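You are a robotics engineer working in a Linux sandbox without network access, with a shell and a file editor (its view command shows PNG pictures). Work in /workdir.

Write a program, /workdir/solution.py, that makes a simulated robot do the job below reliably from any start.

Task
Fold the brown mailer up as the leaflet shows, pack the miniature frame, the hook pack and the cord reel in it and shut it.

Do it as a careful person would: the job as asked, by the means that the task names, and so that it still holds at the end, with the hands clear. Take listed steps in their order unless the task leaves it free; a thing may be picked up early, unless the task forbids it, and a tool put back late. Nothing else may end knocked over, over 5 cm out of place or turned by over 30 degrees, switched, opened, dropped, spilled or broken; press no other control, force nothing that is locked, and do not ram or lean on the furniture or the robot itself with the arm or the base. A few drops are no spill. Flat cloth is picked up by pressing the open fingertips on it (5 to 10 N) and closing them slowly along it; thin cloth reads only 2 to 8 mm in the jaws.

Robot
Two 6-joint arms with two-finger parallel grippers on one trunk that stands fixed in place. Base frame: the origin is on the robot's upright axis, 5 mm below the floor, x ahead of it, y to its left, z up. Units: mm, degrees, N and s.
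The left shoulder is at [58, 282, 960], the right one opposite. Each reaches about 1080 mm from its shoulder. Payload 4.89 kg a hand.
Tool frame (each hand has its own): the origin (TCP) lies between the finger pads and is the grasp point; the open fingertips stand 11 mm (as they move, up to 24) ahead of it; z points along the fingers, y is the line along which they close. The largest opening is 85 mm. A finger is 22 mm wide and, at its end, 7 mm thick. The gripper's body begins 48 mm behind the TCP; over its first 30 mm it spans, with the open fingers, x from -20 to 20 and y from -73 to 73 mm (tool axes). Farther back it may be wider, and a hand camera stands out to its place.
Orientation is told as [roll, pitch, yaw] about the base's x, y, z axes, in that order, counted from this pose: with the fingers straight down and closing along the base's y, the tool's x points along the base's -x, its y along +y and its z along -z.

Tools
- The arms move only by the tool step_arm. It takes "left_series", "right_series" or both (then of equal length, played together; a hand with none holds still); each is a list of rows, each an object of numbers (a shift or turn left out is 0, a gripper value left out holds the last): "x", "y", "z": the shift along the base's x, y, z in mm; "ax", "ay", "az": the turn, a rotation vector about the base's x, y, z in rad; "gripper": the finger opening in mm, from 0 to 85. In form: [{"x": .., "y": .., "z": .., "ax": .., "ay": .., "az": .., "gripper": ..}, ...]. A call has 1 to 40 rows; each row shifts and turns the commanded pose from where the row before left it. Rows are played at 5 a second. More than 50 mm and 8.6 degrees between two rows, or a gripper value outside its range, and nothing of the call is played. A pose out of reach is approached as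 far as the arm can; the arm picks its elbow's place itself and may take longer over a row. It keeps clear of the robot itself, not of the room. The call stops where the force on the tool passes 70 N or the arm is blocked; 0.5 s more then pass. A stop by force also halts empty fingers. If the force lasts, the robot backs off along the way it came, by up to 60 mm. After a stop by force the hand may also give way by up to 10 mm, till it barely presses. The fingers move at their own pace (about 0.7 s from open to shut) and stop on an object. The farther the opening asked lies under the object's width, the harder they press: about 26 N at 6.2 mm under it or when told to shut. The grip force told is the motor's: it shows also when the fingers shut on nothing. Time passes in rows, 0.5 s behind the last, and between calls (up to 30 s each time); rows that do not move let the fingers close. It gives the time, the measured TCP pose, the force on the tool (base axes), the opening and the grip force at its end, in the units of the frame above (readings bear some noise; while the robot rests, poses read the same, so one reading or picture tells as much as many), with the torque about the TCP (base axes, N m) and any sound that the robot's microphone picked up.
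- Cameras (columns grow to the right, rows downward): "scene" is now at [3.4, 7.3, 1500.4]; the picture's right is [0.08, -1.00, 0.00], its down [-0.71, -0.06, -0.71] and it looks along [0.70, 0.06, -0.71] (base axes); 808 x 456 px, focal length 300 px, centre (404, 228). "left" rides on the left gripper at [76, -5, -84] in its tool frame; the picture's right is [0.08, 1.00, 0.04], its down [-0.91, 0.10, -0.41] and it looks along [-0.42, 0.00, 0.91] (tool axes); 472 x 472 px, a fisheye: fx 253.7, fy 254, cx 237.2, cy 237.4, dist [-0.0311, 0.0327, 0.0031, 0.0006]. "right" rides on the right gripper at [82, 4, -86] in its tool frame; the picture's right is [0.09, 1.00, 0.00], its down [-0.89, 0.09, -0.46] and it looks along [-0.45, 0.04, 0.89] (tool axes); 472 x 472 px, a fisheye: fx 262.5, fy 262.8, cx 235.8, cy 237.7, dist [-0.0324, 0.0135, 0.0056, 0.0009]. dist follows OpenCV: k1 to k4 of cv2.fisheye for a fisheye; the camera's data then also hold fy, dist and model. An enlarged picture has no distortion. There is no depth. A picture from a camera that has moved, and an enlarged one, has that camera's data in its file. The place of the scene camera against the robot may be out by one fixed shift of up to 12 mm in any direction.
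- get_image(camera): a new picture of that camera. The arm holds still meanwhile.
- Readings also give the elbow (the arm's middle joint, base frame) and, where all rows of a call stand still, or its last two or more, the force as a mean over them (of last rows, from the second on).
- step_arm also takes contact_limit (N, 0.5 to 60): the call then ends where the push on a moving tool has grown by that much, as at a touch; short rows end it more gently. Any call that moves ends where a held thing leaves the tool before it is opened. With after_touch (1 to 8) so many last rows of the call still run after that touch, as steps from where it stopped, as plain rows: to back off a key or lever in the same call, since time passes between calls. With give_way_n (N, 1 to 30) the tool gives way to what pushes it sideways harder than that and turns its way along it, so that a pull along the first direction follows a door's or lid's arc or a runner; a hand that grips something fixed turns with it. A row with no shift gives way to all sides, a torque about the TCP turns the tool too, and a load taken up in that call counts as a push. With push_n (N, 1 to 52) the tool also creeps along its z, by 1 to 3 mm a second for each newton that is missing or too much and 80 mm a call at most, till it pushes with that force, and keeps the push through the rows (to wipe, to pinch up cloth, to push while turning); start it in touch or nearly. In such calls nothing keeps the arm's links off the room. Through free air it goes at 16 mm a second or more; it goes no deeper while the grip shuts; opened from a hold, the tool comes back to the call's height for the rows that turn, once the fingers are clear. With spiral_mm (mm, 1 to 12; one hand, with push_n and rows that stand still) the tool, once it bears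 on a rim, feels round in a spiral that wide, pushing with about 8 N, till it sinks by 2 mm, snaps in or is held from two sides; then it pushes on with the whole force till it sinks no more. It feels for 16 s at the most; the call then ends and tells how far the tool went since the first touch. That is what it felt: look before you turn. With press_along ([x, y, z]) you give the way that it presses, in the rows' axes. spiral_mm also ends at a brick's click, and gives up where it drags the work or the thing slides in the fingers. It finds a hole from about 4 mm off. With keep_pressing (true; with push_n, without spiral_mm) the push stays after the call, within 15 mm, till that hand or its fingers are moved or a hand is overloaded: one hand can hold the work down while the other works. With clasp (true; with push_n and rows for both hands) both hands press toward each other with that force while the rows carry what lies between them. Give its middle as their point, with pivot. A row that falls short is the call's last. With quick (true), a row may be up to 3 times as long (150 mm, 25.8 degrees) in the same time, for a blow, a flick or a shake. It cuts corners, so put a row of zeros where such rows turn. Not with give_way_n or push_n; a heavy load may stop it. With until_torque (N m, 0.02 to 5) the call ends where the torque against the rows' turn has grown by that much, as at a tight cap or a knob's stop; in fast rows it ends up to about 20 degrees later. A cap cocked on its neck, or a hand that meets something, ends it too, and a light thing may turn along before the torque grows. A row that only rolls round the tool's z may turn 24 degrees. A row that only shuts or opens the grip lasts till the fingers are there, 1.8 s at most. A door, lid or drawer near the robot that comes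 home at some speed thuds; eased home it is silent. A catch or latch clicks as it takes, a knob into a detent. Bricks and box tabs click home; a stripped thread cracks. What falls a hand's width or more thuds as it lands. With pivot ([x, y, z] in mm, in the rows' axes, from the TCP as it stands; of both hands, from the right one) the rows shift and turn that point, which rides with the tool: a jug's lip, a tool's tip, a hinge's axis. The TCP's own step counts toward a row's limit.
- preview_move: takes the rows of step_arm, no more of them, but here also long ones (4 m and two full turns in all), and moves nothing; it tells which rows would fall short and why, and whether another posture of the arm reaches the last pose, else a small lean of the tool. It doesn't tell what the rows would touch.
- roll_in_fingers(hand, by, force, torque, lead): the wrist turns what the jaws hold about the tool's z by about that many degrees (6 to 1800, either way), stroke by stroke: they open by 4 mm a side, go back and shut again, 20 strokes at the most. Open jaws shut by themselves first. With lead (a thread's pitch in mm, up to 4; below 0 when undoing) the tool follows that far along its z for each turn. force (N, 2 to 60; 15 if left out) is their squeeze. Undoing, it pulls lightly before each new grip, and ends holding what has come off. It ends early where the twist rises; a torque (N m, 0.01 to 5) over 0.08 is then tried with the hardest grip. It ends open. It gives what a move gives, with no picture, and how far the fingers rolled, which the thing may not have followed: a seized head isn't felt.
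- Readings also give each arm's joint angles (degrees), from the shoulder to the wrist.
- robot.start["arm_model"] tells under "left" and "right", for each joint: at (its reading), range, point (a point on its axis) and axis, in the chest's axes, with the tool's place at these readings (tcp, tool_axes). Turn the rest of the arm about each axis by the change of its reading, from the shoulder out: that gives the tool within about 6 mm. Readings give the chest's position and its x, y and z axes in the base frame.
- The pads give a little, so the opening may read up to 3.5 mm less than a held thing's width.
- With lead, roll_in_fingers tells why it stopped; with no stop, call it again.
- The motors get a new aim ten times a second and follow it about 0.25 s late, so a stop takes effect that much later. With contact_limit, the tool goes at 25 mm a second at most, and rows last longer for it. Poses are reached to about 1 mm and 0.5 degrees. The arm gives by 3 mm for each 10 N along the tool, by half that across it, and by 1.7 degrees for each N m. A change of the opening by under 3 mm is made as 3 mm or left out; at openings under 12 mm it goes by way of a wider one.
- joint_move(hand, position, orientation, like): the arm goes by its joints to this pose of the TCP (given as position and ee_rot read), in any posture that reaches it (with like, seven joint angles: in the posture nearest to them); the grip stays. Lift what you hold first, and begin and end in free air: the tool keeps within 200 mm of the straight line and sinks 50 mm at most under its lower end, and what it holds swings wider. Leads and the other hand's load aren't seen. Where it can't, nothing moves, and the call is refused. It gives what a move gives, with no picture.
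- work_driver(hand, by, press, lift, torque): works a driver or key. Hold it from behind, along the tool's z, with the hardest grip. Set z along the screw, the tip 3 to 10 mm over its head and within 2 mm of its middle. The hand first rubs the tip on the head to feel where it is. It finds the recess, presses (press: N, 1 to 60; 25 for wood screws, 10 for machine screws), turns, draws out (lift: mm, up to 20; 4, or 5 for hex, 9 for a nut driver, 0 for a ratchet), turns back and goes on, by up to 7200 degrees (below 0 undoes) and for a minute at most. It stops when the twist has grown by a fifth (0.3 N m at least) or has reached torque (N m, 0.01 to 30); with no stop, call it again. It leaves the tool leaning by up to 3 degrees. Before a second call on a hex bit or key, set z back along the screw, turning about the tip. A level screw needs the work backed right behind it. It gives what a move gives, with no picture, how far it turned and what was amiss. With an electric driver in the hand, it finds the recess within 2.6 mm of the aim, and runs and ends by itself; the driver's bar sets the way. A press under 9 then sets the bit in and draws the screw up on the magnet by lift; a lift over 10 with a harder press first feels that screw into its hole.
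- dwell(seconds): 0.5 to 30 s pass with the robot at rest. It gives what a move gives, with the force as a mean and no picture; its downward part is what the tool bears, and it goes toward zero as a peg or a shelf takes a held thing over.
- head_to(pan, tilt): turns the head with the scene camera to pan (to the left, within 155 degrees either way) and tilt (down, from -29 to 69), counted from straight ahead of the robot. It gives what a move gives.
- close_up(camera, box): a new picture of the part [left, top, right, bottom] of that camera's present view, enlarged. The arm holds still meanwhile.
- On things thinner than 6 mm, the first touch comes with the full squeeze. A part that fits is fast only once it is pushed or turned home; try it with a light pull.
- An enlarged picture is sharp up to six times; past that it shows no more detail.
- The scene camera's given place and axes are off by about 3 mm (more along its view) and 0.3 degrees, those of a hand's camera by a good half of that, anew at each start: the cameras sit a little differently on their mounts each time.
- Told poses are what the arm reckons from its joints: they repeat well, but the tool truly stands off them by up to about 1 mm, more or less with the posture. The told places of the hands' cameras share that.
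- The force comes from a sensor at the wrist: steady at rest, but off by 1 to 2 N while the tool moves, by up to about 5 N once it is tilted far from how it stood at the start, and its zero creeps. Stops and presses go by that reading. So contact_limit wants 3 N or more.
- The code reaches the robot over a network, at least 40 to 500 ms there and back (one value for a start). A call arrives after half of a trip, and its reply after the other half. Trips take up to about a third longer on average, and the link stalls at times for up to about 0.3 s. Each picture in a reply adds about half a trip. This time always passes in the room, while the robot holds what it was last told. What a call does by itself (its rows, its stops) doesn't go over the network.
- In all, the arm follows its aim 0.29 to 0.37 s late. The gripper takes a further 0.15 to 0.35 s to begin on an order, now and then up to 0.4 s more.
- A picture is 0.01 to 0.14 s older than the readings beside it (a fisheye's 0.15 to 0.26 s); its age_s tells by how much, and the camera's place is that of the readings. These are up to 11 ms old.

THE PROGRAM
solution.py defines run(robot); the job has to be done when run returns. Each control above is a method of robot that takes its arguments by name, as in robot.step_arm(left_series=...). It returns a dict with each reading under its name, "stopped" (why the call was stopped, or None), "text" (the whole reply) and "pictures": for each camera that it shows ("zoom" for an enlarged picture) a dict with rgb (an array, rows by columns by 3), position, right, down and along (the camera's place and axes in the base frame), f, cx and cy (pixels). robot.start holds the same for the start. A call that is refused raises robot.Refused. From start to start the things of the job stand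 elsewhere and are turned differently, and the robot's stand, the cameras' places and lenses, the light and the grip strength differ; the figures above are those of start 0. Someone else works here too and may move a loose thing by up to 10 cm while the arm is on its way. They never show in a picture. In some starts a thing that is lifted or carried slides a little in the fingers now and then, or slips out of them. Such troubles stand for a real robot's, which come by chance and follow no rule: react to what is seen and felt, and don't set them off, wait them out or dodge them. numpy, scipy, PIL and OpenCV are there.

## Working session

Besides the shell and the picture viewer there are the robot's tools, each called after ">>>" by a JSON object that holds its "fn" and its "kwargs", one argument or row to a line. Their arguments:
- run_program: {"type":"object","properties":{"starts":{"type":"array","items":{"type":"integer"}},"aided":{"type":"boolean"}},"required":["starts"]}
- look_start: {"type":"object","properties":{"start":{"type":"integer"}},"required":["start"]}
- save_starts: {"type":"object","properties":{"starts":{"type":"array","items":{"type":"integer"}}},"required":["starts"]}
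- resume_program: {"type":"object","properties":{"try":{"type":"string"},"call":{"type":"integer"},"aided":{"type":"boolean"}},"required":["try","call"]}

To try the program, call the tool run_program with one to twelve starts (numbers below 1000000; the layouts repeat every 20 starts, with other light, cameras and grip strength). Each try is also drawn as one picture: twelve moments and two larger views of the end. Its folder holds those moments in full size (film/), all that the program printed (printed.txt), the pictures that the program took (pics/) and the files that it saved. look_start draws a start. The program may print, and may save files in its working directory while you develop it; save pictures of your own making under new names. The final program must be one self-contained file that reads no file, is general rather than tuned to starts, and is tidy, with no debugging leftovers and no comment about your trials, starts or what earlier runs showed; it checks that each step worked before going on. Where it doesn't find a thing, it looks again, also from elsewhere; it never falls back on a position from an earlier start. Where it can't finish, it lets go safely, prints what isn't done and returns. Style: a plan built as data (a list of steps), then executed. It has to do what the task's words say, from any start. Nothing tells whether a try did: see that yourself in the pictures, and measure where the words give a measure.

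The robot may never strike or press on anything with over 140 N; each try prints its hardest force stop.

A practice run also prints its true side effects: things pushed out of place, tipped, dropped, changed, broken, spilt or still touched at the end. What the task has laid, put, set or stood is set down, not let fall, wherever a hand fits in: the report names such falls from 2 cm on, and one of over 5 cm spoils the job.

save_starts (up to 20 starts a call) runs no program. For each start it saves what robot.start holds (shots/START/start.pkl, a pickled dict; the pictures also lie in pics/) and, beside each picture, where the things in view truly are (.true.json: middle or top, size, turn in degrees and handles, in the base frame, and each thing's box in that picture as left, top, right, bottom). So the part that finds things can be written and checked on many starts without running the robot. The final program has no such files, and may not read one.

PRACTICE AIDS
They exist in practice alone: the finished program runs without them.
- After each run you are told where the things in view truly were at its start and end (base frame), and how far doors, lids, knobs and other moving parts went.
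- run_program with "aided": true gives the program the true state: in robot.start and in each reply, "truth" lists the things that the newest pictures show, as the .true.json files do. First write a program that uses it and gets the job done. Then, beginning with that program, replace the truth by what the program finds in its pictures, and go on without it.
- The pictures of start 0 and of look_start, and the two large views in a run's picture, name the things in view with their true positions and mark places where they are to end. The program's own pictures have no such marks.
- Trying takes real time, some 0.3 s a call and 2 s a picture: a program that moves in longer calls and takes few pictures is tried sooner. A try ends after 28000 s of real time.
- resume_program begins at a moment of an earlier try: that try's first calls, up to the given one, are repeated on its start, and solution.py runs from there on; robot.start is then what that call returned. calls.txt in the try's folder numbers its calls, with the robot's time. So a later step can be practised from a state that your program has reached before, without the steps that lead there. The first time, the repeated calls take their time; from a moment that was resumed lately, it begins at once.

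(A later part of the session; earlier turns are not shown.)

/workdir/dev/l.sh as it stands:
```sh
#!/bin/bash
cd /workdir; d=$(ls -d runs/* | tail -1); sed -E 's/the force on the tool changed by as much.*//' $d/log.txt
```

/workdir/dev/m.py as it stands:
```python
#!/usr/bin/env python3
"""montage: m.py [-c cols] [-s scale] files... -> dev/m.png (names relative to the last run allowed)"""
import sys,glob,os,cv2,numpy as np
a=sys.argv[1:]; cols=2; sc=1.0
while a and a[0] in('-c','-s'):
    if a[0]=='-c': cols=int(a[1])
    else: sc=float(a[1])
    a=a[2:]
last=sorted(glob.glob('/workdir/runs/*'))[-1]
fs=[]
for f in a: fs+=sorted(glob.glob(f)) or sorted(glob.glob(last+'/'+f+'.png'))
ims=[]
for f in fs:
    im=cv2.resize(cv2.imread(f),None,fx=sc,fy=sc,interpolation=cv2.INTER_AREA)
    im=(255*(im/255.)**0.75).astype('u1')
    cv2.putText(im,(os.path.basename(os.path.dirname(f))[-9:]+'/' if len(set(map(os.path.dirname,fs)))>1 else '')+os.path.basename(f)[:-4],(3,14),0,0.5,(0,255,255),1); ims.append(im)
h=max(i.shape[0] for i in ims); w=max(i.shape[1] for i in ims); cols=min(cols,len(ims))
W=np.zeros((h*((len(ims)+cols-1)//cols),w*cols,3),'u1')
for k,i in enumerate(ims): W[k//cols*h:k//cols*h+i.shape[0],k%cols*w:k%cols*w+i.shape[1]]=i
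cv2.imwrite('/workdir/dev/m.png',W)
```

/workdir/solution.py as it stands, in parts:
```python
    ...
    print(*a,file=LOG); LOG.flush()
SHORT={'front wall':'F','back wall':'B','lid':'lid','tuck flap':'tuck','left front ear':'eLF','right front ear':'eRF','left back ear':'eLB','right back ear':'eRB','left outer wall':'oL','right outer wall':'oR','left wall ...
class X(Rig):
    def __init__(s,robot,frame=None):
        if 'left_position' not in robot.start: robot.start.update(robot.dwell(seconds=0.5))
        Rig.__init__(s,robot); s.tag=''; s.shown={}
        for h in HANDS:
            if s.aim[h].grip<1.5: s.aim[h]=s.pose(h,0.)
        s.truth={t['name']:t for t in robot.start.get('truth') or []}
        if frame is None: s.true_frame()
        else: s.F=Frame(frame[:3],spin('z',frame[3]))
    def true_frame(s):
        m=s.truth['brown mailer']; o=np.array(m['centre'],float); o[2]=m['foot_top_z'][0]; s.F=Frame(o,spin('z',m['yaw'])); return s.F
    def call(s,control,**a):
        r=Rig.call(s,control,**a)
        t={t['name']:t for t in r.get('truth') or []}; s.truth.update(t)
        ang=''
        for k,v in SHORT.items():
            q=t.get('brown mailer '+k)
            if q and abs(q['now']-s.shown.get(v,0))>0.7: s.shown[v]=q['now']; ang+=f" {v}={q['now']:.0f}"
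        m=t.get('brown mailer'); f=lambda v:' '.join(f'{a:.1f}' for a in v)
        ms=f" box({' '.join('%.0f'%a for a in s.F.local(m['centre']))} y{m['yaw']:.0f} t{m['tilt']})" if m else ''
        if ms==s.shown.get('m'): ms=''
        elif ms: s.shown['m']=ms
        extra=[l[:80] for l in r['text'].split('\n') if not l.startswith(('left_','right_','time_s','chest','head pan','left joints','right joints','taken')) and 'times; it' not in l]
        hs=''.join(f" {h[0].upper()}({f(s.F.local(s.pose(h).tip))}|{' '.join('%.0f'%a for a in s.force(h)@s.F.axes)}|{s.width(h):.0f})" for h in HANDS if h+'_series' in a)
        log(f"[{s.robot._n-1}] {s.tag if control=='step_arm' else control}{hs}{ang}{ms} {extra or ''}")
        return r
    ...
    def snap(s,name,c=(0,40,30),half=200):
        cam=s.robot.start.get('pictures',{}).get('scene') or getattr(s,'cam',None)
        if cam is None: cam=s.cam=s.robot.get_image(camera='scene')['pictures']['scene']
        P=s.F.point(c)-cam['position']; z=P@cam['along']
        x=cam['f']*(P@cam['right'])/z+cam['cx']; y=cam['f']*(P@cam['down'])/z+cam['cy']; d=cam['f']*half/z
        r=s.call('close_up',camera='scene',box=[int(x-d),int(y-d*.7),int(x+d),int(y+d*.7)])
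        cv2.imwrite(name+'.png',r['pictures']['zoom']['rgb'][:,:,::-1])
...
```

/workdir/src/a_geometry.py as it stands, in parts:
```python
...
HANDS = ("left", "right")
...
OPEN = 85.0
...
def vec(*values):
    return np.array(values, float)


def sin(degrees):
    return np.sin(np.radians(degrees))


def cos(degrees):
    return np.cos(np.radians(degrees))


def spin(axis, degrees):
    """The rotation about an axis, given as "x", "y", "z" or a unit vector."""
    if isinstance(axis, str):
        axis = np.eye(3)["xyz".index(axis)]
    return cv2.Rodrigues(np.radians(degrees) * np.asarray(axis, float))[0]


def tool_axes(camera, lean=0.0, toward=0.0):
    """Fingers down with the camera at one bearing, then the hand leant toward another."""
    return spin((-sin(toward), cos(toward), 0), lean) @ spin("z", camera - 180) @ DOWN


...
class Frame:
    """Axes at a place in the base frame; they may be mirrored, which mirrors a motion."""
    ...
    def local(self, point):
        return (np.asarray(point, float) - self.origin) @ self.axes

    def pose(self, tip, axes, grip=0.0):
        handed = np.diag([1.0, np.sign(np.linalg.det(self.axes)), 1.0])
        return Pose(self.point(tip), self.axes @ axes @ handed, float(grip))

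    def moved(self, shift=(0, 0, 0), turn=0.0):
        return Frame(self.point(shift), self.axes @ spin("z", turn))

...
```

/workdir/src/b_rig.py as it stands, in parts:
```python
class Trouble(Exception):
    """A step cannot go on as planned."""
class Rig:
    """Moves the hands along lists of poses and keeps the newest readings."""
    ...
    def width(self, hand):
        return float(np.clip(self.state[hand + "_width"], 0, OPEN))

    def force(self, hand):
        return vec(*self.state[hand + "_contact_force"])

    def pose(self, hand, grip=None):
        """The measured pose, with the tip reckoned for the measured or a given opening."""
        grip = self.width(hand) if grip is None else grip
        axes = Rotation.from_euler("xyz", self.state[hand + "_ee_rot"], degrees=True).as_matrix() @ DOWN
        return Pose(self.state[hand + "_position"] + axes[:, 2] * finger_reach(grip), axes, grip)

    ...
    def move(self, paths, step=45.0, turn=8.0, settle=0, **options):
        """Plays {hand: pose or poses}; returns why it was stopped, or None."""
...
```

```bash
cd /workdir
cat > src/d_folds.py <<'E'


# The blank, in its own frame: x to its right, y toward the lid, z up from the table.
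CARD = 3.0
HALF_X, HALF_Y = 88.2, 56.4
EAR_X, WING_X = 85.0, 77.0
WALL, LID, TUCK = 53.1, 109.5, 49.0
WALL_TOP, INNER = 6.8, 52.0


def chain(lengths, angles, offset=CARD / 2):
    """The end of hinged panels that lie toward -y of a crease along x, offset toward their outside."""
    point, slope = vec(0, 0, CARD / 2), 0.0
    for length, angle in zip(lengths, angles):
        slope += angle
        point += length * vec(0, -cos(slope), sin(slope))
    return point - offset * vec(0, sin(slope), cos(slope))


class Scoop:
    """Poses that bring a corner of the outer finger's pad to a flap, in the frame of its crease."""

    def __init__(self, crease, camera):
        self.crease, self.camera = crease, camera

    def __call__(self, point, roll, lean, yaw=0.0, grip=OPEN, corner=-11.0):
        turn = spin("x", lean) @ spin("y", roll) @ spin("z", yaw)
        return self.crease.pose(point - turn @ vec(corner, -grip / 2, 0), turn @ tool_axes(self.camera), grip)


def shifted(pose, shift):
    return pose._replace(tip=pose.tip + shift)


def raised(pose, height):
    return shifted(pose, vec(0, 0, height))


def backed(pose, distance):
    return shifted(pose, -distance * pose.axes[:, 2])


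class Folder:
    def __init__(self, rig):
        self.rig = rig

    def own(self, hand):
        """The mailer's frame, mirrored so that +x is the side of this hand."""
        return self.box.side(1 if hand == "right" else -1)

    def go(self, hand, path, **options):
        return self.rig.move({hand: path}, **options)

    def rest_pose(self, hand):
        return self.own(hand).pose((170, -60, 170), tool_axes(290, 10, 0), self.rig.aim[hand].grip)

    def hold(self, hand, pose):
        self.go(hand, [raised(pose, 90), pose])
        self.go(hand, pose, settle=7, push_n=30, keep_pressing=True, press_along=[0, 0, -1])

    def let_go(self, hand):
        self.go(hand, raised(self.rig.aim[hand], 100), step=25)
        self.rig.aim[hand] = self.rig.pose(hand, self.rig.aim[hand].grip)
        self.go(hand, self.rest_pose(hand))

    def lift_edge(self, hand, scoop, length, force, give):
        """Presses a pad against a flap's edge and rolls it up; returns the poses shifted to the edge as felt."""
        rig, crease = self.rig, scoop.crease
        above = scoop(vec(0, -length - 7, 4), 0, 3, -5)
        self.go(hand, [raised(above, 90), above], settle=3)
        unloaded = rig.force(hand)
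        self.go(hand, raised(above, -8), step=1.2, contact_limit=3)
        height = 4 + rig.pose(hand).tip[2] - above.tip[2]
        for advance in np.arange(-2.4, 9, 1.2):
            self.go(hand, scoop(vec(0, advance - length, height), 0, 3, -5), step=2, settle=3)
            _, push, bearing = (rig.force(hand) - unloaded) @ crease.axes
            if -push - max(bearing, 0) > force:
                break
        else:
            raise Trouble("the edge was not felt")
        log('edge', round(advance, 1), round(height, 1), round(push, 1))
        felt = Scoop(crease.moved((0, advance - (-push - force - 1) / 2, height)), scoop.camera)
        stages = [(3.4, 0, 6, 3, -5), (6.7, 0, 16, 6, -4), (10, 0.4, 25, 10, -2), (16, 0.6, 25, 15, 0), (25, 1, 25, 20, 0)]
        self.go(hand, [felt(chain([length + share * give], [np.degrees(np.arcsin(lift / length))]), *turn)
                       for lift, share, *turn in stages], turn=4)
        return felt

    def raise_back(self, hand):
        rig = self.rig
        crease = self.own(hand).side(-1).moved((0, HALF_Y, 0), 180)
        scoop = self.lift_edge(hand, Scoop(crease, 0), WALL + LID + TUCK, 2.5, 2)
        self.go(hand, [scoop(chain((WALL, LID, TUCK + 2), (min(10, 0.7 * lid), lid, 4)), 25, min(40, 20 + lid / 2))
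                       for lid in (10, 20, 30, 40, 50)], step=15)
        self.go(hand, [scoop(chain((WALL, LID, TUCK - depth), (10, 50, 2)), roll, 40, grip=grip)
                       for roll, depth, grip in ((12, 10, OPEN), (0, 20, OPEN), (0, 20, 60), (0, 20, 35), (0, 20, 15), (0, 20, 0))],
                step=8, settle=4)
        hinge = crease.point((0, 0, CARD / 2))
        outward = rig.aim[hand].tip - hinge
        if not self.go(hand, shifted(rig.aim[hand], 18 * outward / np.linalg.norm(outward)), step=1, contact_limit=4):
            raise Trouble("the lid was not caught")
        held = rig.aim[hand]
        _, y, z = crease.local(held.tip)
        slope = np.degrees(np.arctan2(z - CARD / 2, -y))

        def carried(angle):
            return crease.pose(chain([np.hypot(y, z - CARD / 2)], [angle], 0) + (11, 0, 0),
                               spin("x", 90 - min(angle, 112)) @ tool_axes(0))
        self.go(hand, [carried(angle) for angle in np.linspace(slope, 112, 8)], step=15)
        self.go(hand, [carried(angle) for angle in (102, 92, 82, 72)], step=20)
        free = carried(72)._replace(grip=40)
        self.go(hand, [free, free, free, backed(free, 70)], step=20)

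    def set_back(self, hand, top=162):
        crease = self.own(hand).side(-1).moved((0, HALF_Y, 0), 180)

        def behind(angle, radius, lean=30):
            return crease.pose(chain([radius], [angle], CARD / 2 + 8 * min(1, abs(150 - angle) / 50)), spin("x", lean) @ tool_axes(0))
        self.go(hand, [raised(behind(52, 190), 80), behind(52, 190)])
        self.go(hand, [behind(angle, 190) for angle in (68, 84, 100)] + [behind(100, 42)], step=15)
        self.go(hand, [behind(angle, 42) for angle in np.linspace(112, top, 6)], step=5, settle=25)
        self.go(hand, [behind(120, 42), behind(90, 42, 35), behind(75, 42, 35), behind(70, 120, 25), behind(70, 260, 15)], step=25)
        self.go(hand, [self.own(hand).pose((190, 60, 250), tool_axes(340)), self.rest_pose(hand)])

    def raise_front(self, hand, top=158):
        crease = self.own(hand).moved((20, -HALF_Y, 0))
        scoop = Scoop(crease, 180)
        felt = self.lift_edge(hand, scoop, WALL + 0.5, 4, 2)
        self.go(hand, [felt(chain([WALL + 3], [angle]), 25, lean) for angle, lean in ((40, 25), (55, 30), (70, 30))], step=8)

        def on_face(angle):
            return scoop(chain([40], [angle]) + (20, 0, 0), 25, 40, corner=11)
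        self.go(hand, [on_face(angle) for angle in np.linspace(90, top, 6)], step=6, settle=25)
        self.go(hand, [on_face(120), on_face(90), on_face(70), backed(on_face(70), 70)], step=20)

    def fold_ear(self, hand, end, top=165):
        side = self.own(hand)
        hinge = Frame(side.point((EAR_X, HALF_Y * end, 0)), side.axes @ np.diag([1.0, -end, 1.0]))
        axes = tool_axes(270, 40, 12) if end < 0 else tool_axes(90, 42, 30)

        def beside(angle, radius, height):
            normal = vec(sin(angle), -cos(angle), 0)
            offset = 11 * abs(normal @ axes[:, 0]) + 9 * abs(normal @ axes[:, 1]) + CARD / 2
            return hinge.pose(vec(radius * cos(angle), radius * sin(angle), height) + offset * normal, axes)
        self.go(hand, [hinge.pose((80, 50, 85), axes), hinge.pose((80, -38, 70), axes), hinge.pose((50, -38, 30), axes)])
        stages = [(0, 48, 28), (20, 47, 24), (40, 45, 19), (60, 43, 14), (80, 42, 11), (100, 42, 11), (120, 42, 11), (140, 42, 11), (top, 42, 11)]
        self.go(hand, [beside(*stage) for stage in stages], step=8, settle=25)
        self.go(hand, [beside(145, 40, 11), beside(125, 37, 11), beside(100, 35, 11), raised(beside(95, 35, 11), 70)], step=15)

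    def right_walls(self, hand):
        side = self.own(hand)
        axes = tool_axes(270, 40, 0)
        self.go(hand, [side.pose(tip, axes) for tip in ((160, 0, 105), (160, 110, 105), (112, 110, 105))])
        self.go(hand, [side.pose(tip, axes) for tip in ((112, 70, 105), (112, 90, 105), (160, 90, 105))], step=10)
        axes = tool_axes(270, 25, -60)
        self.go(hand, [side.pose(tip, axes) for tip in ((160, -20, 105), (60, -95, 80), (60, -95, 42))])
        self.go(hand, [side.pose(tip, axes) for tip in ((60, -66, 42), (60, -85, 42), (60, -85, 90))], step=8)

    def raise_side(self, hand):
        scoop = Scoop(self.own(hand).moved((HALF_X, 11, 0), 90).side(-1), 0)
        felt = self.lift_edge(hand, scoop, WALL + WALL_TOP + INNER, 2.5, 2)
        self.go(hand, [felt(chain((WALL, WALL_TOP, INNER + give), (angle, 8, 6)), 25, 32)
                       for angle, give in ((15, 2), (30, 2), (45, 2), (55, 0))], step=15)
        self.go(hand, [scoop(chain([radius], [angle]), roll, 42)
                       for angle, radius, roll in ((72, 95, 15), (85, 70, 5), (90, 44, 0), (93, 44, 0))], step=12, settle=20)
        self.go(hand, [scoop(chain([radius], [angle]), 0, 42) for angle, radius in ((85, 70), (70, 100), (60, 125), (60, 140))], step=20)

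    def roll_side(self, hand):
        crease = self.own(hand).moved((HALF_X, 0, 0), 90).side(-1)

        def inner_pad(outer, top, inner, radius, lean, grip, offset=CARD / 2):
            point = chain((WALL, WALL_TOP, radius), (outer, top, inner), offset)
            return crease.pose(point - spin("x", lean) @ vec(0, grip / 2, 0), spin("x", lean) @ tool_axes(0), grip)
        start = inner_pad(42, 5, 0, 40, 40, 0, 12)
        self.go(hand, [raised(start, 70), start])
        stages = [(70, 8, 5, 40, 40, 0, 9), (85, 20, 10, 38, 30, 0, 9), (88, 40, 15, 36, 20, 50, 7), (88, 65, 20, 34, 15, 58, 3),
                  (90, 80, 30, 34, 10, 52), (90, 85, 40, 34, 8, 42), (90, 90, 55, 34, 4, 32), (90, 90, 70, 34, 0, 22),
                  (90, 90, 82, 34, 0, 15), (90, 90, 90, 34, 0, 9), (90, 90, 98, 34, 0, 0)]
        for part in (stages[:4], stages[4:7], stages[7:9], stages[9:10], stages[10:]):
            self.go(hand, [inner_pad(*stage) for stage in part for _ in range(3)], step=8)
        self.go(hand, raised(self.rig.aim[hand], -4), settle=3)
        self.go(hand, self.rig.pose(hand)._replace(grip=24), settle=4)
        self.go(hand, raised(self.rig.aim[hand], 70))
E
cat > dev/xlib.py <<'E'

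import pickle,inspect
LOG=open('log.txt','w')
def log(*a):
    print(*a,file=LOG); LOG.flush()
SHORT={'front wall':'F','back wall':'B','lid':'lid','tuck flap':'tuck','left front ear':'eLF','right front ear':'eRF','left back ear':'eLB','right back ear':'eRB','left outer wall':'oL','right outer wall':'oR','left wall top':'tL','right wall top':'tR','left inner wall':'iL','right inner wall':'iR','left lid wing':'wL','right lid wing':'wR'}
class X(Rig):
    def __init__(s,robot):
        if 'left_position' not in robot.start or not robot.start.get('truth'): robot.start.update(robot.dwell(seconds=0.5))
        Rig.__init__(s,robot); s.shown={}
        for h in HANDS:
            if s.state[h+'_finger_force']>5 or s.aim[h].grip<1.5: s.aim[h]=s.pose(h,0.)
        s.truth={t['name']:t for t in robot.start.get('truth') or []}
        s.true_frame()
    def true_frame(s):
        m=s.truth['brown mailer']; o=np.array(m['centre'],float); o[2]=getattr(s,'z',None) or m['foot_top_z'][0]-.3; s.z=o[2]; s.F=Frame(o,spin('z',m['yaw'])); return s.F
    def call(s,control,**a):
        r=Rig.call(s,control,**a)
        t={t['name']:t for t in r.get('truth') or []}; s.truth.update(t)
        ang=''
        for k,v in SHORT.items():
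            q=t.get('brown mailer '+k)
            if q and abs(q['now']-s.shown.get(v,0))>0.9: s.shown[v]=q['now']; ang+=f" {v}={q['now']:.0f}"
        m=t.get('brown mailer'); f=lambda v:' '.join(f'{a:.0f}' for a in v)
        ms=''
        if m:
            now=np.r_[m['centre'],m['yaw']*1.3,m['tilt']*.8]
            if abs(now-s.shown.get('m',0)).max()>1.2: s.shown['m']=now; ms=f" box({f(s.F.local(m['centre']))} y{m['yaw']:.0f} t{m['tilt']})"
        extra=[l[:80] for l in r['text'].split('\n') if not l.startswith(('left_','right_','time_s','chest','head pan','left joints','right joints','taken')) and 'times; it' not in l]
        hs=''.join(f" {h[0].upper()}({f(s.F.local(s.pose(h).tip))}|{f(s.force(h)@s.F.axes)}|{s.width(h):.0f})" for h in HANDS if h+'_series' in a)
        tag=next(fr.function for fr in inspect.stack(0)[1:] if fr.function not in('move','go'))
        if ang or ms or extra or tag!='lift_edge': log(f"[{s.robot._n-1}] {tag}{hs}{ang}{ms} {extra or ''}".replace('-0 ','0 ').replace('-0|','0|'))
        return r
    def snap(s,name,c=(0,40,30),half=200):
        cam=s.robot.start.get('pictures',{}).get('scene') or getattr(s,'cam',None)
        if cam is None: cam=s.cam=s.robot.get_image(camera='scene')['pictures']['scene']
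        P=s.F.point(c)-cam['position']; z=P@cam['along']
        x=cam['f']*(P@cam['right'])/z+cam['cx']; y=cam['f']*(P@cam['down'])/z+cam['cy']; d=cam['f']*half/z
        r=s.call('close_up',camera='scene',box=[int(x-d),int(y-d*.7),int(x+d),int(y+d*.7)])
        cv2.imwrite(name+'.png',r['pictures']['zoom']['rgb'][:,:,::-1])
    def hand_pic(s,h,name):
        r=s.call('get_image',camera=h); cv2.imwrite(name+'.png',r['pictures'][h]['rgb'][:,:,::-1])
E
cat > dev/b.sh <<'E'
#!/bin/bash
cd /workdir; cat src/a_geometry.py src/b_rig.py src/d_folds.py dev/xlib.py dev/e1.py > solution.py
E
cat > dev/e1.py <<'E'
def run(robot):
    x=X(robot); j=Folder(x); L,R=HANDS
    def loc(): j.box=x.true_frame()
    loc()
    x.move({h:j.rest_pose(h) for h in HANDS})
    j.hold(R,j.box.pose((0,0,12),tool_axes(0,48,270)))
    j.raise_back(L); j.set_back(L); j.let_go(R); loc()
    j.hold(L,j.box.pose((-30,8,9),tool_axes(270,20,180))); loc()
    j.raise_front(R); loc(); j.fold_ear(R,-1); j.fold_ear(R,1); j.go(R,j.rest_pose(R)); j.let_go(L); loc()
    j.hold(R,j.box.pose((40,-2,11),tool_axes(0,22,0))); loc()
    j.fold_ear(L,-1); j.fold_ear(L,1); j.right_walls(L); x.snap('a',(0,0,40),170)
    j.raise_side(L); loc(); j.roll_side(L); x.snap('b',(0,0,40),170)
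E
dev/b.sh
```

```text
(no output)
```

>>> {"fn": "run_program", "kwargs": {
  "starts": [2],
  "aided": true
}}

```text
start 2: the program ran to its end; ended at 244 s after 87 calls; force stops 3, the hardest at 104 N; side effects: mailer is still touched; mailer left inner is still touched; picture: runs/026_start2/film.png
truly, at the start (base frame, mm): brown mailer middle [530.0, 49.0, 751.0], turned -65.0 degrees; miniature frame middle [613.0, 271.0, 757.0], turned -90.0 degrees; brown mailer inside top [534.0, 51.0, 752.0], turned -65.0 degrees; hook pack middle [934.0, -1.0, 758.0], turned -151.0 degrees; cord reel middle [673.0, -167.0, 758.0], turned 129.0 degrees; light switch rocker middle [902.0, 379.0, 1202.0], turned to 7.0 degrees (shut -7.0, open 7.0); brown mailer right inner wall middle [605.0, -109.0, 751.0], turned to 0.0 degrees (shut 90.0, open 0.0); brown mailer right wall top middle [592.0, -82.0, 751.0], turned to 0.0 degrees (shut 90.0, open 0.0); mailer leaflet middle [852.0, 287.0, 882.0], turned -43.0 degrees; brown mailer right outer wall middle [579.0, -55.0, 751.0], turned to -0.0 degrees (shut 90.0, open 0.0); brown mailer right back ear middle [651.0, -16.0, 751.0], turned to 0.0 degrees (shut 90.0, open 0.0); brown mailer right front ear middle [503.0, -85.0, 751.0], turned to -0.0 degrees (shut 90.0, open 0.0); brown mailer left lid wing middle [639.0, 206.0, 751.0], turned to 0.0 degrees (shut 90.0, open 0.0); brown mailer right lid wing middle [721.0, 32.0, 751.0], turned to 0.0 degrees (shut 90.0, open 0.0); brown mailer left back ear middle [557.0, 183.0, 751.0], turned to 0.0 degrees (shut 90.0, open 0.0); door lever middle [626.0, 685.0, 1030.0], turned to -0.0 degrees (shut 0.0, open 40.0)
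truly, at the end (base frame, mm): brown mailer middle [535.0, 49.0, 751.0], turned -64.0 degrees; miniature frame middle [613.0, 271.0, 757.0], turned -90.0 degrees; brown mailer inside top [539.0, 51.0, 752.0], turned -64.0 degrees; hook pack middle [934.0, -1.0, 758.0], turned -151.0 degrees; cord reel middle [673.0, -167.0, 758.0], turned 129.0 degrees; brown mailer left inner wall middle [507.0, 104.0, 833.0], turned to 1.4 degrees (shut 90.0, open 0.0); brown mailer left wall top middle [503.0, 113.0, 805.0], turned to 1.5 degrees (shut 90.0, open 0.0); brown mailer right outer wall middle [586.0, -54.0, 751.0], turned to 0.0 degrees (shut 90.0, open 0.0); brown mailer left outer wall middle [499.0, 121.0, 776.0], turned to 106.9 degrees (shut 90.0, open 0.0); brown mailer right wall top middle [600.0, -81.0, 751.0], turned to -0.0 degrees (shut 90.0, open 0.0); brown mailer front wall middle [461.0, 12.0, 752.0], turned to 1.4 degrees (shut 90.0, open 0.0); brown mailer back wall middle [609.0, 86.0, 756.0], turned to 11.4 degrees (shut 90.0, open 0.0); brown mailer right back ear middle [656.0, -13.0, 756.0], turned to 1.2 degrees (shut 90.0, open 0.0); brown mailer right front ear middle [511.0, -86.0, 752.0], turned to 0.0 degrees (shut 90.0, open 0.0); brown mailer right inner wall middle [613.0, -107.0, 751.0], turned to -0.0 degrees (shut 90.0, open 0.0); brown mailer left back ear middle [559.0, 183.0, 756.0], turned to 1.2 degrees (shut 90.0, open 0.0)
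truly, parts that move: light switch rocker turns from -7 (shut) to 7 (open) degrees: 7 at the start, 7 to 7 on the way, 7 at the end; brown mailer right inner wall turns from 90 (shut) to 0 (open) degrees: 0 at the start, 0 to 0 on the way, -0 at the end; brown mailer right wall top turns from 90 (shut) to 0 (open) degrees: 0 at the start, 0 to 0 on the way, -0 at the end; brown mailer right outer wall turns from 90 (shut) to 0 (open) degrees: -0 at the start, -0 to 0.1 on the way, 0 at the end; brown mailer right back ear turns from 90 (shut) to 0 (open) degrees: 0 at the start, 0 to 1.3 on the way, 1.2 at the end; brown mailer right front ear turns from 90 (shut) to 0 (open) degrees: -0 at the start, -0 to -0 on the way, 0 at the end; brown mailer left lid wing turns from 90 (shut) to 0 (open) degrees: 0 at the start, 0 to 0 on the way, 0 at the end; brown mailer right lid wing turns from 90 (shut) to 0 (open) degrees: 0 at the start, 0 to 0 on the way, -0 at the end
```

```bash
cd /workdir && dev/l.sh; dev/m.py a b
```

```text
[1] run L(-170 -60 170|1 0 1|85) R(169 -60 170|0 0 -1|85) box(0 0 2 y-65 t0) 
[2] hold R(0 1 12|2 2 -1|0) 
[3] hold R(0 1 7|2 0 28|0) 
[5] lift_edge L(-15 233 4|1 0 1|85) ['stopped in row 7 (left hand): 
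edge 3.6 1.4 -4.8
[12] lift_edge L(-10 225 36|2 0 0|85) B=3 lid=3 
[13] raise_back L(-10 149 175|2 1 0|85) B=34 lid=21 tuck=4 
[14] raise_back L(-11 175 130|3 0 -1|3) B=37 lid=15 tuck=-2 
[15] raise_back L(-11 175 130|2 -1 -1|3) ['stopped in row 4 (left hand): 
[16] raise_back L(-11 -9 164|1 1 3|3) B=102 tuck=-4 
[17] raise_back L(-11 111 169|0 1 3|3) B=66 lid=10 tuck=-3 
[18] raise_back L(-11 132 235|1 0 -1|40) B=46 tuck=0 
[19] set_back L(0 186 149|1 9 10|0) B=25 lid=25 tuck=14 
[20] set_back L(0 67 83|-3 -2 11|0) B=0 lid=90 tuck=134 ['stops so far: 1, the hardest at 94 N', 'stopped in row 22 (left hand): the force on the tool passed its limit at 94 N (t']
[21] set_back L(1 63 83|-1 -1 6|0) lid=92 tuck=133 ['stops so far: 2, the hardest at 94 N', 'stopped in row 8 (left hand): the force on the tool passed its limit at 84 N (th']
[22] set_back L(1 58 83|-1 -2 6|0) lid=94 tuck=130 ['stops so far: 3, the hardest at 104 N', 'stopped in row 3 (left hand): the force on the tool passed its limit at 104 N (t']
[23] set_back L(-169 -60 169|1 0 0|0) B=12 lid=52 eLB=1 eRB=1 ['stops so far: 3, the hardest at 104 N']
[24] let_go R(1 2 106|1 2 -1|0) tuck=74 ['stops so far: 3, the hardest at 104 N']
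[25] let_go R(170 -60 170|0 -1 0|0) ['stops so far: 3, the hardest at 104 N']
[26] hold L(-29 7 9|1 0 0|0) ['stops so far: 3, the hardest at 104 N']
[27] hold L(-30 7 3|-10 -5 28|1) ['stops so far: 3, the hardest at 104 N']
[28] lift_edge R(34 -75 6|0 0 0|85) ['stops so far: 3, the hardest at 104 N']
[29] lift_edge R(34 -75 3|-1 0 0|85) ['stops so far: 3, the hardest at 104 N', 'stopped in row 6 (right hand): 
[30] lift_edge R(35 -71 2|1 0 0|85) ['stops so far: 3, the hardest at 104 N']
[31] lift_edge R(35 -69 3|0 0 0|85) ['stops so far: 3, the hardest at 104 N']
[32] lift_edge R(35 -69 2|-1 -2 1|85) ['stops so far: 3, the hardest at 104 N']
[33] lift_edge R(36 -67 2|-1 -2 2|85) ['stops so far: 3, the hardest at 104 N']
[34] lift_edge R(35 -67 2|1 -5 3|85) ['stops so far: 3, the hardest at 104 N']
[35] lift_edge R(36 -66 2|1 -8 3|85) box(0 1 2 y-65 t0) ['stops so far: 3, the hardest at 104 N']
edge 3.6 0.5 -8.1
[36] lift_edge R(31 -64 35|3 -6 -2|85) F=16 box(1 2 2 y-64 t0) ['stops so far: 3, the hardest at 104 N']
[37] raise_front R(31 -35 71|1 0 -1|85) F=1 ['stops so far: 3, the hardest at 104 N']
[38] raise_front R(31 10 48|1 0 -1|85) ['stops so far: 3, the hardest at 104 N']
[39] raise_front R(60 -82 117|1 1 -2|85) ['stops so far: 3, the hardest at 104 N']
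[40] fold_ear R(135 -93 29|1 -2 0|0) ['stops so far: 3, the hardest at 104 N']
[41] fold_ear R(48 -32 10|0 -2 0|0) box(1 0 2 y-64 t0) ['stops so far: 3, the hardest at 104 N']
[42] fold_ear R(49 -32 10|0 -2 0|0) ['stops so far: 3, the hardest at 104 N']
[43] fold_ear R(92 -20 80|1 -2 -1|0) ['stops so far: 3, the hardest at 104 N']
[44] fold_ear R(136 96 30|2 0 0|0) ['stops so far: 3, the hardest at 104 N']
[45] fold_ear R(49 35 10|1 0 -1|0) ['stops so far: 3, the hardest at 104 N']
[46] fold_ear R(49 35 10|1 0 -1|0) ['stops so far: 3, the hardest at 104 N']
[47] fold_ear R(92 22 79|1 0 0|0) ['stops so far: 3, the hardest at 104 N']
[48] run R(171 -59 169|0 -1 0|0) ['stops so far: 3, the hardest at 104 N']
[49] let_go L(-31 4 91|1 -1 0|0) ['stops so far: 3, the hardest at 104 N']
[50] let_go L(-170 -59 170|1 -1 1|0) ['stops so far: 3, the hardest at 104 N']
[51] hold R(41 -1 11|0 0 0|0) ['stops so far: 3, the hardest at 104 N']
[52] hold R(41 0 6|-1 -7 29|0) ['stops so far: 3, the hardest at 104 N']
[53] fold_ear L(-134 -94 30|1 0 1|0) ['stops so far: 3, the hardest at 104 N']
[54] fold_ear L(-47 -32 10|1 -1 1|0) ['stops so far: 3, the hardest at 104 N']
[55] fold_ear L(-47 -32 10|1 -1 1|0) ['stops so far: 3, the hardest at 104 N']
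[56] fold_ear L(-90 -20 81|1 -1 0|0) ['stops so far: 3, the hardest at 104 N']
[57] fold_ear L(-134 95 30|1 -1 2|0) ['stops so far: 3, the hardest at 104 N']
[58] fold_ear L(-47 35 11|0 -1 2|0) ['stops so far: 3, the hardest at 104 N']
[59] fold_ear L(-47 35 11|0 -1 2|0) ['stops so far: 3, the hardest at 104 N']
[60] fold_ear L(-91 21 80|1 -1 2|0) ['stops so far: 3, the hardest at 104 N']
[61] right_walls L(-111 111 104|1 -1 2|0) ['stops so far: 3, the hardest at 104 N']
[62] right_walls L(-159 91 104|1 -1 1|0) ['stops so far: 3, the hardest at 104 N']
[63] right_walls L(-59 -94 42|1 -1 2|0) ['stops so far: 3, the hardest at 104 N']
[64] right_walls L(-60 -84 90|0 0 1|0) ['stops so far: 3, the hardest at 104 N']
[65] snap 
[66] lift_edge L(-165 -3 6|0 0 0|85) ['stops so far: 3, the hardest at 104 N']
[67] lift_edge L(-165 -3 1|1 0 1|85) ['stops so far: 3, the hardest at 104 N', 'stopped in row 7 (left hand): 
[68] lift_edge L(-161 -4 1|0 2 3|85) ['stops so far: 3, the hardest at 104 N']
[69] lift_edge L(-160 -4 1|0 -1 2|85) ['stops so far: 3, the hardest at 104 N']
[70] lift_edge L(-159 -4 1|-1 -1 2|85) ['stops so far: 3, the hardest at 104 N']
[71] lift_edge L(-157 -4 1|0 0 2|85) ['stops so far: 3, the hardest at 104 N']
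[72] lift_edge L(-157 -4 1|-3 -1 3|85) ['stops so far: 3, the hardest at 104 N']
[73] lift_edge L(-157 -4 1|-6 0 3|85) ['stops so far: 3, the hardest at 104 N']
edge 3.6 -1.3 -6.7
[74] lift_edge L(-156 1 34|0 -2 1|85) oL=7 tL=4 iL=3 ['stops so far: 3, the hardest at 104 N']
[75] raise_side L(-101 0 116|-1 -1 2|85) oL=54 tL=10 iL=9 ['stops so far: 3, the hardest at 104 N']
[76] raise_side L(-56 0 74|0 0 2|85) oL=90 tL=1 iL=1 ['stops so far: 3, the hardest at 104 N']
[77] raise_side L(-128 0 150|2 -1 0|85) oL=49 ['stops so far: 3, the hardest at 104 N']
[78] roll_side L(-168 0 62|1 -1 1|0) ['stops so far: 3, the hardest at 104 N']
[79] roll_side L(-78 0 57|0 0 2|58) oL=123 tL=4 iL=3 ['stops so far: 3, the hardest at 104 N']
[80] roll_side L(-76 0 28|-1 0 6|32) B=5 oL=139 tL=1 iL=1 ['stops so far: 3, the hardest at 104 N']
[81] roll_side L(-82 0 22|0 0 4|15) B=8 oL=136 ['stops so far: 3, the hardest at 104 N']
[82] roll_side L(-84 0 20|0 -1 2|9) B=11 oL=133 ['stops so far: 3, the hardest at 104 N']
[83] roll_side L(-84 0 21|0 0 2|0) oL=124 ['stops so far: 3, the hardest at 104 N']
[84] roll_side L(-84 0 17|0 1 3|0) oL=128 ['stops so far: 3, the hardest at 104 N']
[85] roll_side L(-84 0 17|-3 0 1|24) B=10 oL=136 ['stops so far: 3, the hardest at 104 N']
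[86] roll_side L(-84 0 87|0 0 0|24) B=11 oL=107 ['stops so far: 3, the hardest at 104 N']
[87] snap 
```

```bash
cd /workdir && ls && ls dev src && cat src/a_geometry.py src/b_rig.py
```

```text
dev
pics
runs
shots
solution.py
src
start0
dev:
b.sh
e1.py
e_back2.py
e_front.py
geom.py
l.sh
leaf.png
m.png
m.py
ortho.png
orthos.py
scenes0.png
scenes1.png
xlib.py

src:
a_geometry.py
b_rig.py
d_folds.py
from collections import namedtuple

import cv2
import numpy as np
from scipy.spatial.transform import Rotation

HANDS = ("left", "right")
DOWN = np.diag([-1.0, 1.0, -1.0])
OPEN = 85.0

# A hand's pose: the point midway between the fingertips, the tool's axes and the opening.
Pose = namedtuple("Pose", "tip axes grip")


def vec(*values):
    return np.array(values, float)


def sin(degrees):
    return np.sin(np.radians(degrees))


def cos(degrees):
    return np.cos(np.radians(degrees))


def spin(axis, degrees):
    """The rotation about an axis, given as "x", "y", "z" or a unit vector."""
    if isinstance(axis, str):
        axis = np.eye(3)["xyz".index(axis)]
    return cv2.Rodrigues(np.radians(degrees) * np.asarray(axis, float))[0]


def tool_axes(camera, lean=0.0, toward=0.0):
    """Fingers down with the camera at one bearing, then the hand leant toward another."""
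    return spin((-sin(toward), cos(toward), 0), lean) @ spin("z", camera - 180) @ DOWN


def finger_reach(grip):
    """How far the fingertips stand ahead of the TCP at an opening."""
    return np.sqrt(57.5 ** 2 - (grip / 2 - 5.5) ** 2) - 33.0


def tcp_of(pose):
    return pose.tip - pose.axes[:, 2] * finger_reach(pose.grip)


class Frame:
    """Axes at a place in the base frame; they may be mirrored, which mirrors a motion."""

    def __init__(self, origin, axes):
        self.origin, self.axes = np.asarray(origin, float), axes

    def point(self, local):
        return self.origin + np.asarray(local, float) @ self.axes.T

    def local(self, point):
        return (np.asarray(point, float) - self.origin) @ self.axes

    def pose(self, tip, axes, grip=0.0):
        handed = np.diag([1.0, np.sign(np.linalg.det(self.axes)), 1.0])
        return Pose(self.point(tip), self.axes @ axes @ handed, float(grip))

    def moved(self, shift=(0, 0, 0), turn=0.0):
        return Frame(self.point(shift), self.axes @ spin("z", turn))

    def side(self, sign):
        return Frame(self.origin, self.axes @ np.diag([sign, 1.0, 1.0]))


class Trouble(Exception):
    """A step cannot go on as planned."""


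class Rig:
    """Moves the hands along lists of poses and keeps the newest readings."""

    def __init__(self, robot):
        self.robot = robot
        self.state = dict(robot.start)
        self.aim = {hand: self.pose(hand) for hand in HANDS}

    def call(self, control, **arguments):
        reply = getattr(self.robot, control)(**arguments)
        self.state.update(reply)
        return reply

    def width(self, hand):
        return float(np.clip(self.state[hand + "_width"], 0, OPEN))

    def force(self, hand):
        return vec(*self.state[hand + "_contact_force"])

    def pose(self, hand, grip=None):
        """The measured pose, with the tip reckoned for the measured or a given opening."""
        grip = self.width(hand) if grip is None else grip
        axes = Rotation.from_euler("xyz", self.state[hand + "_ee_rot"], degrees=True).as_matrix() @ DOWN
        return Pose(self.state[hand + "_position"] + axes[:, 2] * finger_reach(grip), axes, grip)

    def rows(self, paths, step, turn):
        """The rows that lead the hands through their poses together."""
        series = {hand: [] for hand in paths}
        at = {hand: self.aim[hand] for hand in paths}
        for index in range(max(len(path) for path in paths.values())):
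            goals = {hand: path[min(index, len(path) - 1)] for hand, path in paths.items()}
            changes = {hand: np.r_[tcp_of(goal) - tcp_of(at[hand]),
                                   Rotation.from_matrix(goal.axes @ at[hand].axes.T).as_rotvec()]
                       for hand, goal in goals.items()}
            count = 1 + int(max(max(np.linalg.norm(change[:3]) / step, np.degrees(np.linalg.norm(change[3:])) / turn)
                                for change in changes.values()))
            for hand, change in changes.items():
                row = dict(zip(("x", "y", "z", "ax", "ay", "az"), (change / count).tolist()))
                grip = {"gripper": goals[hand].grip} if goals[hand].grip != at[hand].grip else {}
                series[hand] += [{**row, **grip}] + [row] * (count - 1)
            at = goals
        return series

    def move(self, paths, step=45.0, turn=8.0, settle=0, **options):
        """Plays {hand: pose or poses}; returns why it was stopped, or None."""
        paths = {hand: [path] if isinstance(path, Pose) else path for hand, path in paths.items()}
        series = {hand: rows + [{"x": 0.0}] * settle for hand, rows in self.rows(paths, step, turn).items()}
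        stopped = None
        for first in range(0, max(len(rows) for rows in series.values()), 40):
            part = {hand + "_series": rows[first:first + 40] for hand, rows in series.items()}
            stopped = self.call("step_arm", **part, **options)["stopped"]
            if stopped:
                break
        for hand, path in paths.items():
            self.aim[hand] = path[-1]
        for hand in HANDS if stopped else paths if "push_n" in options else ():
            self.aim[hand] = self.pose(hand, self.aim[hand].grip)
        return stopped
```

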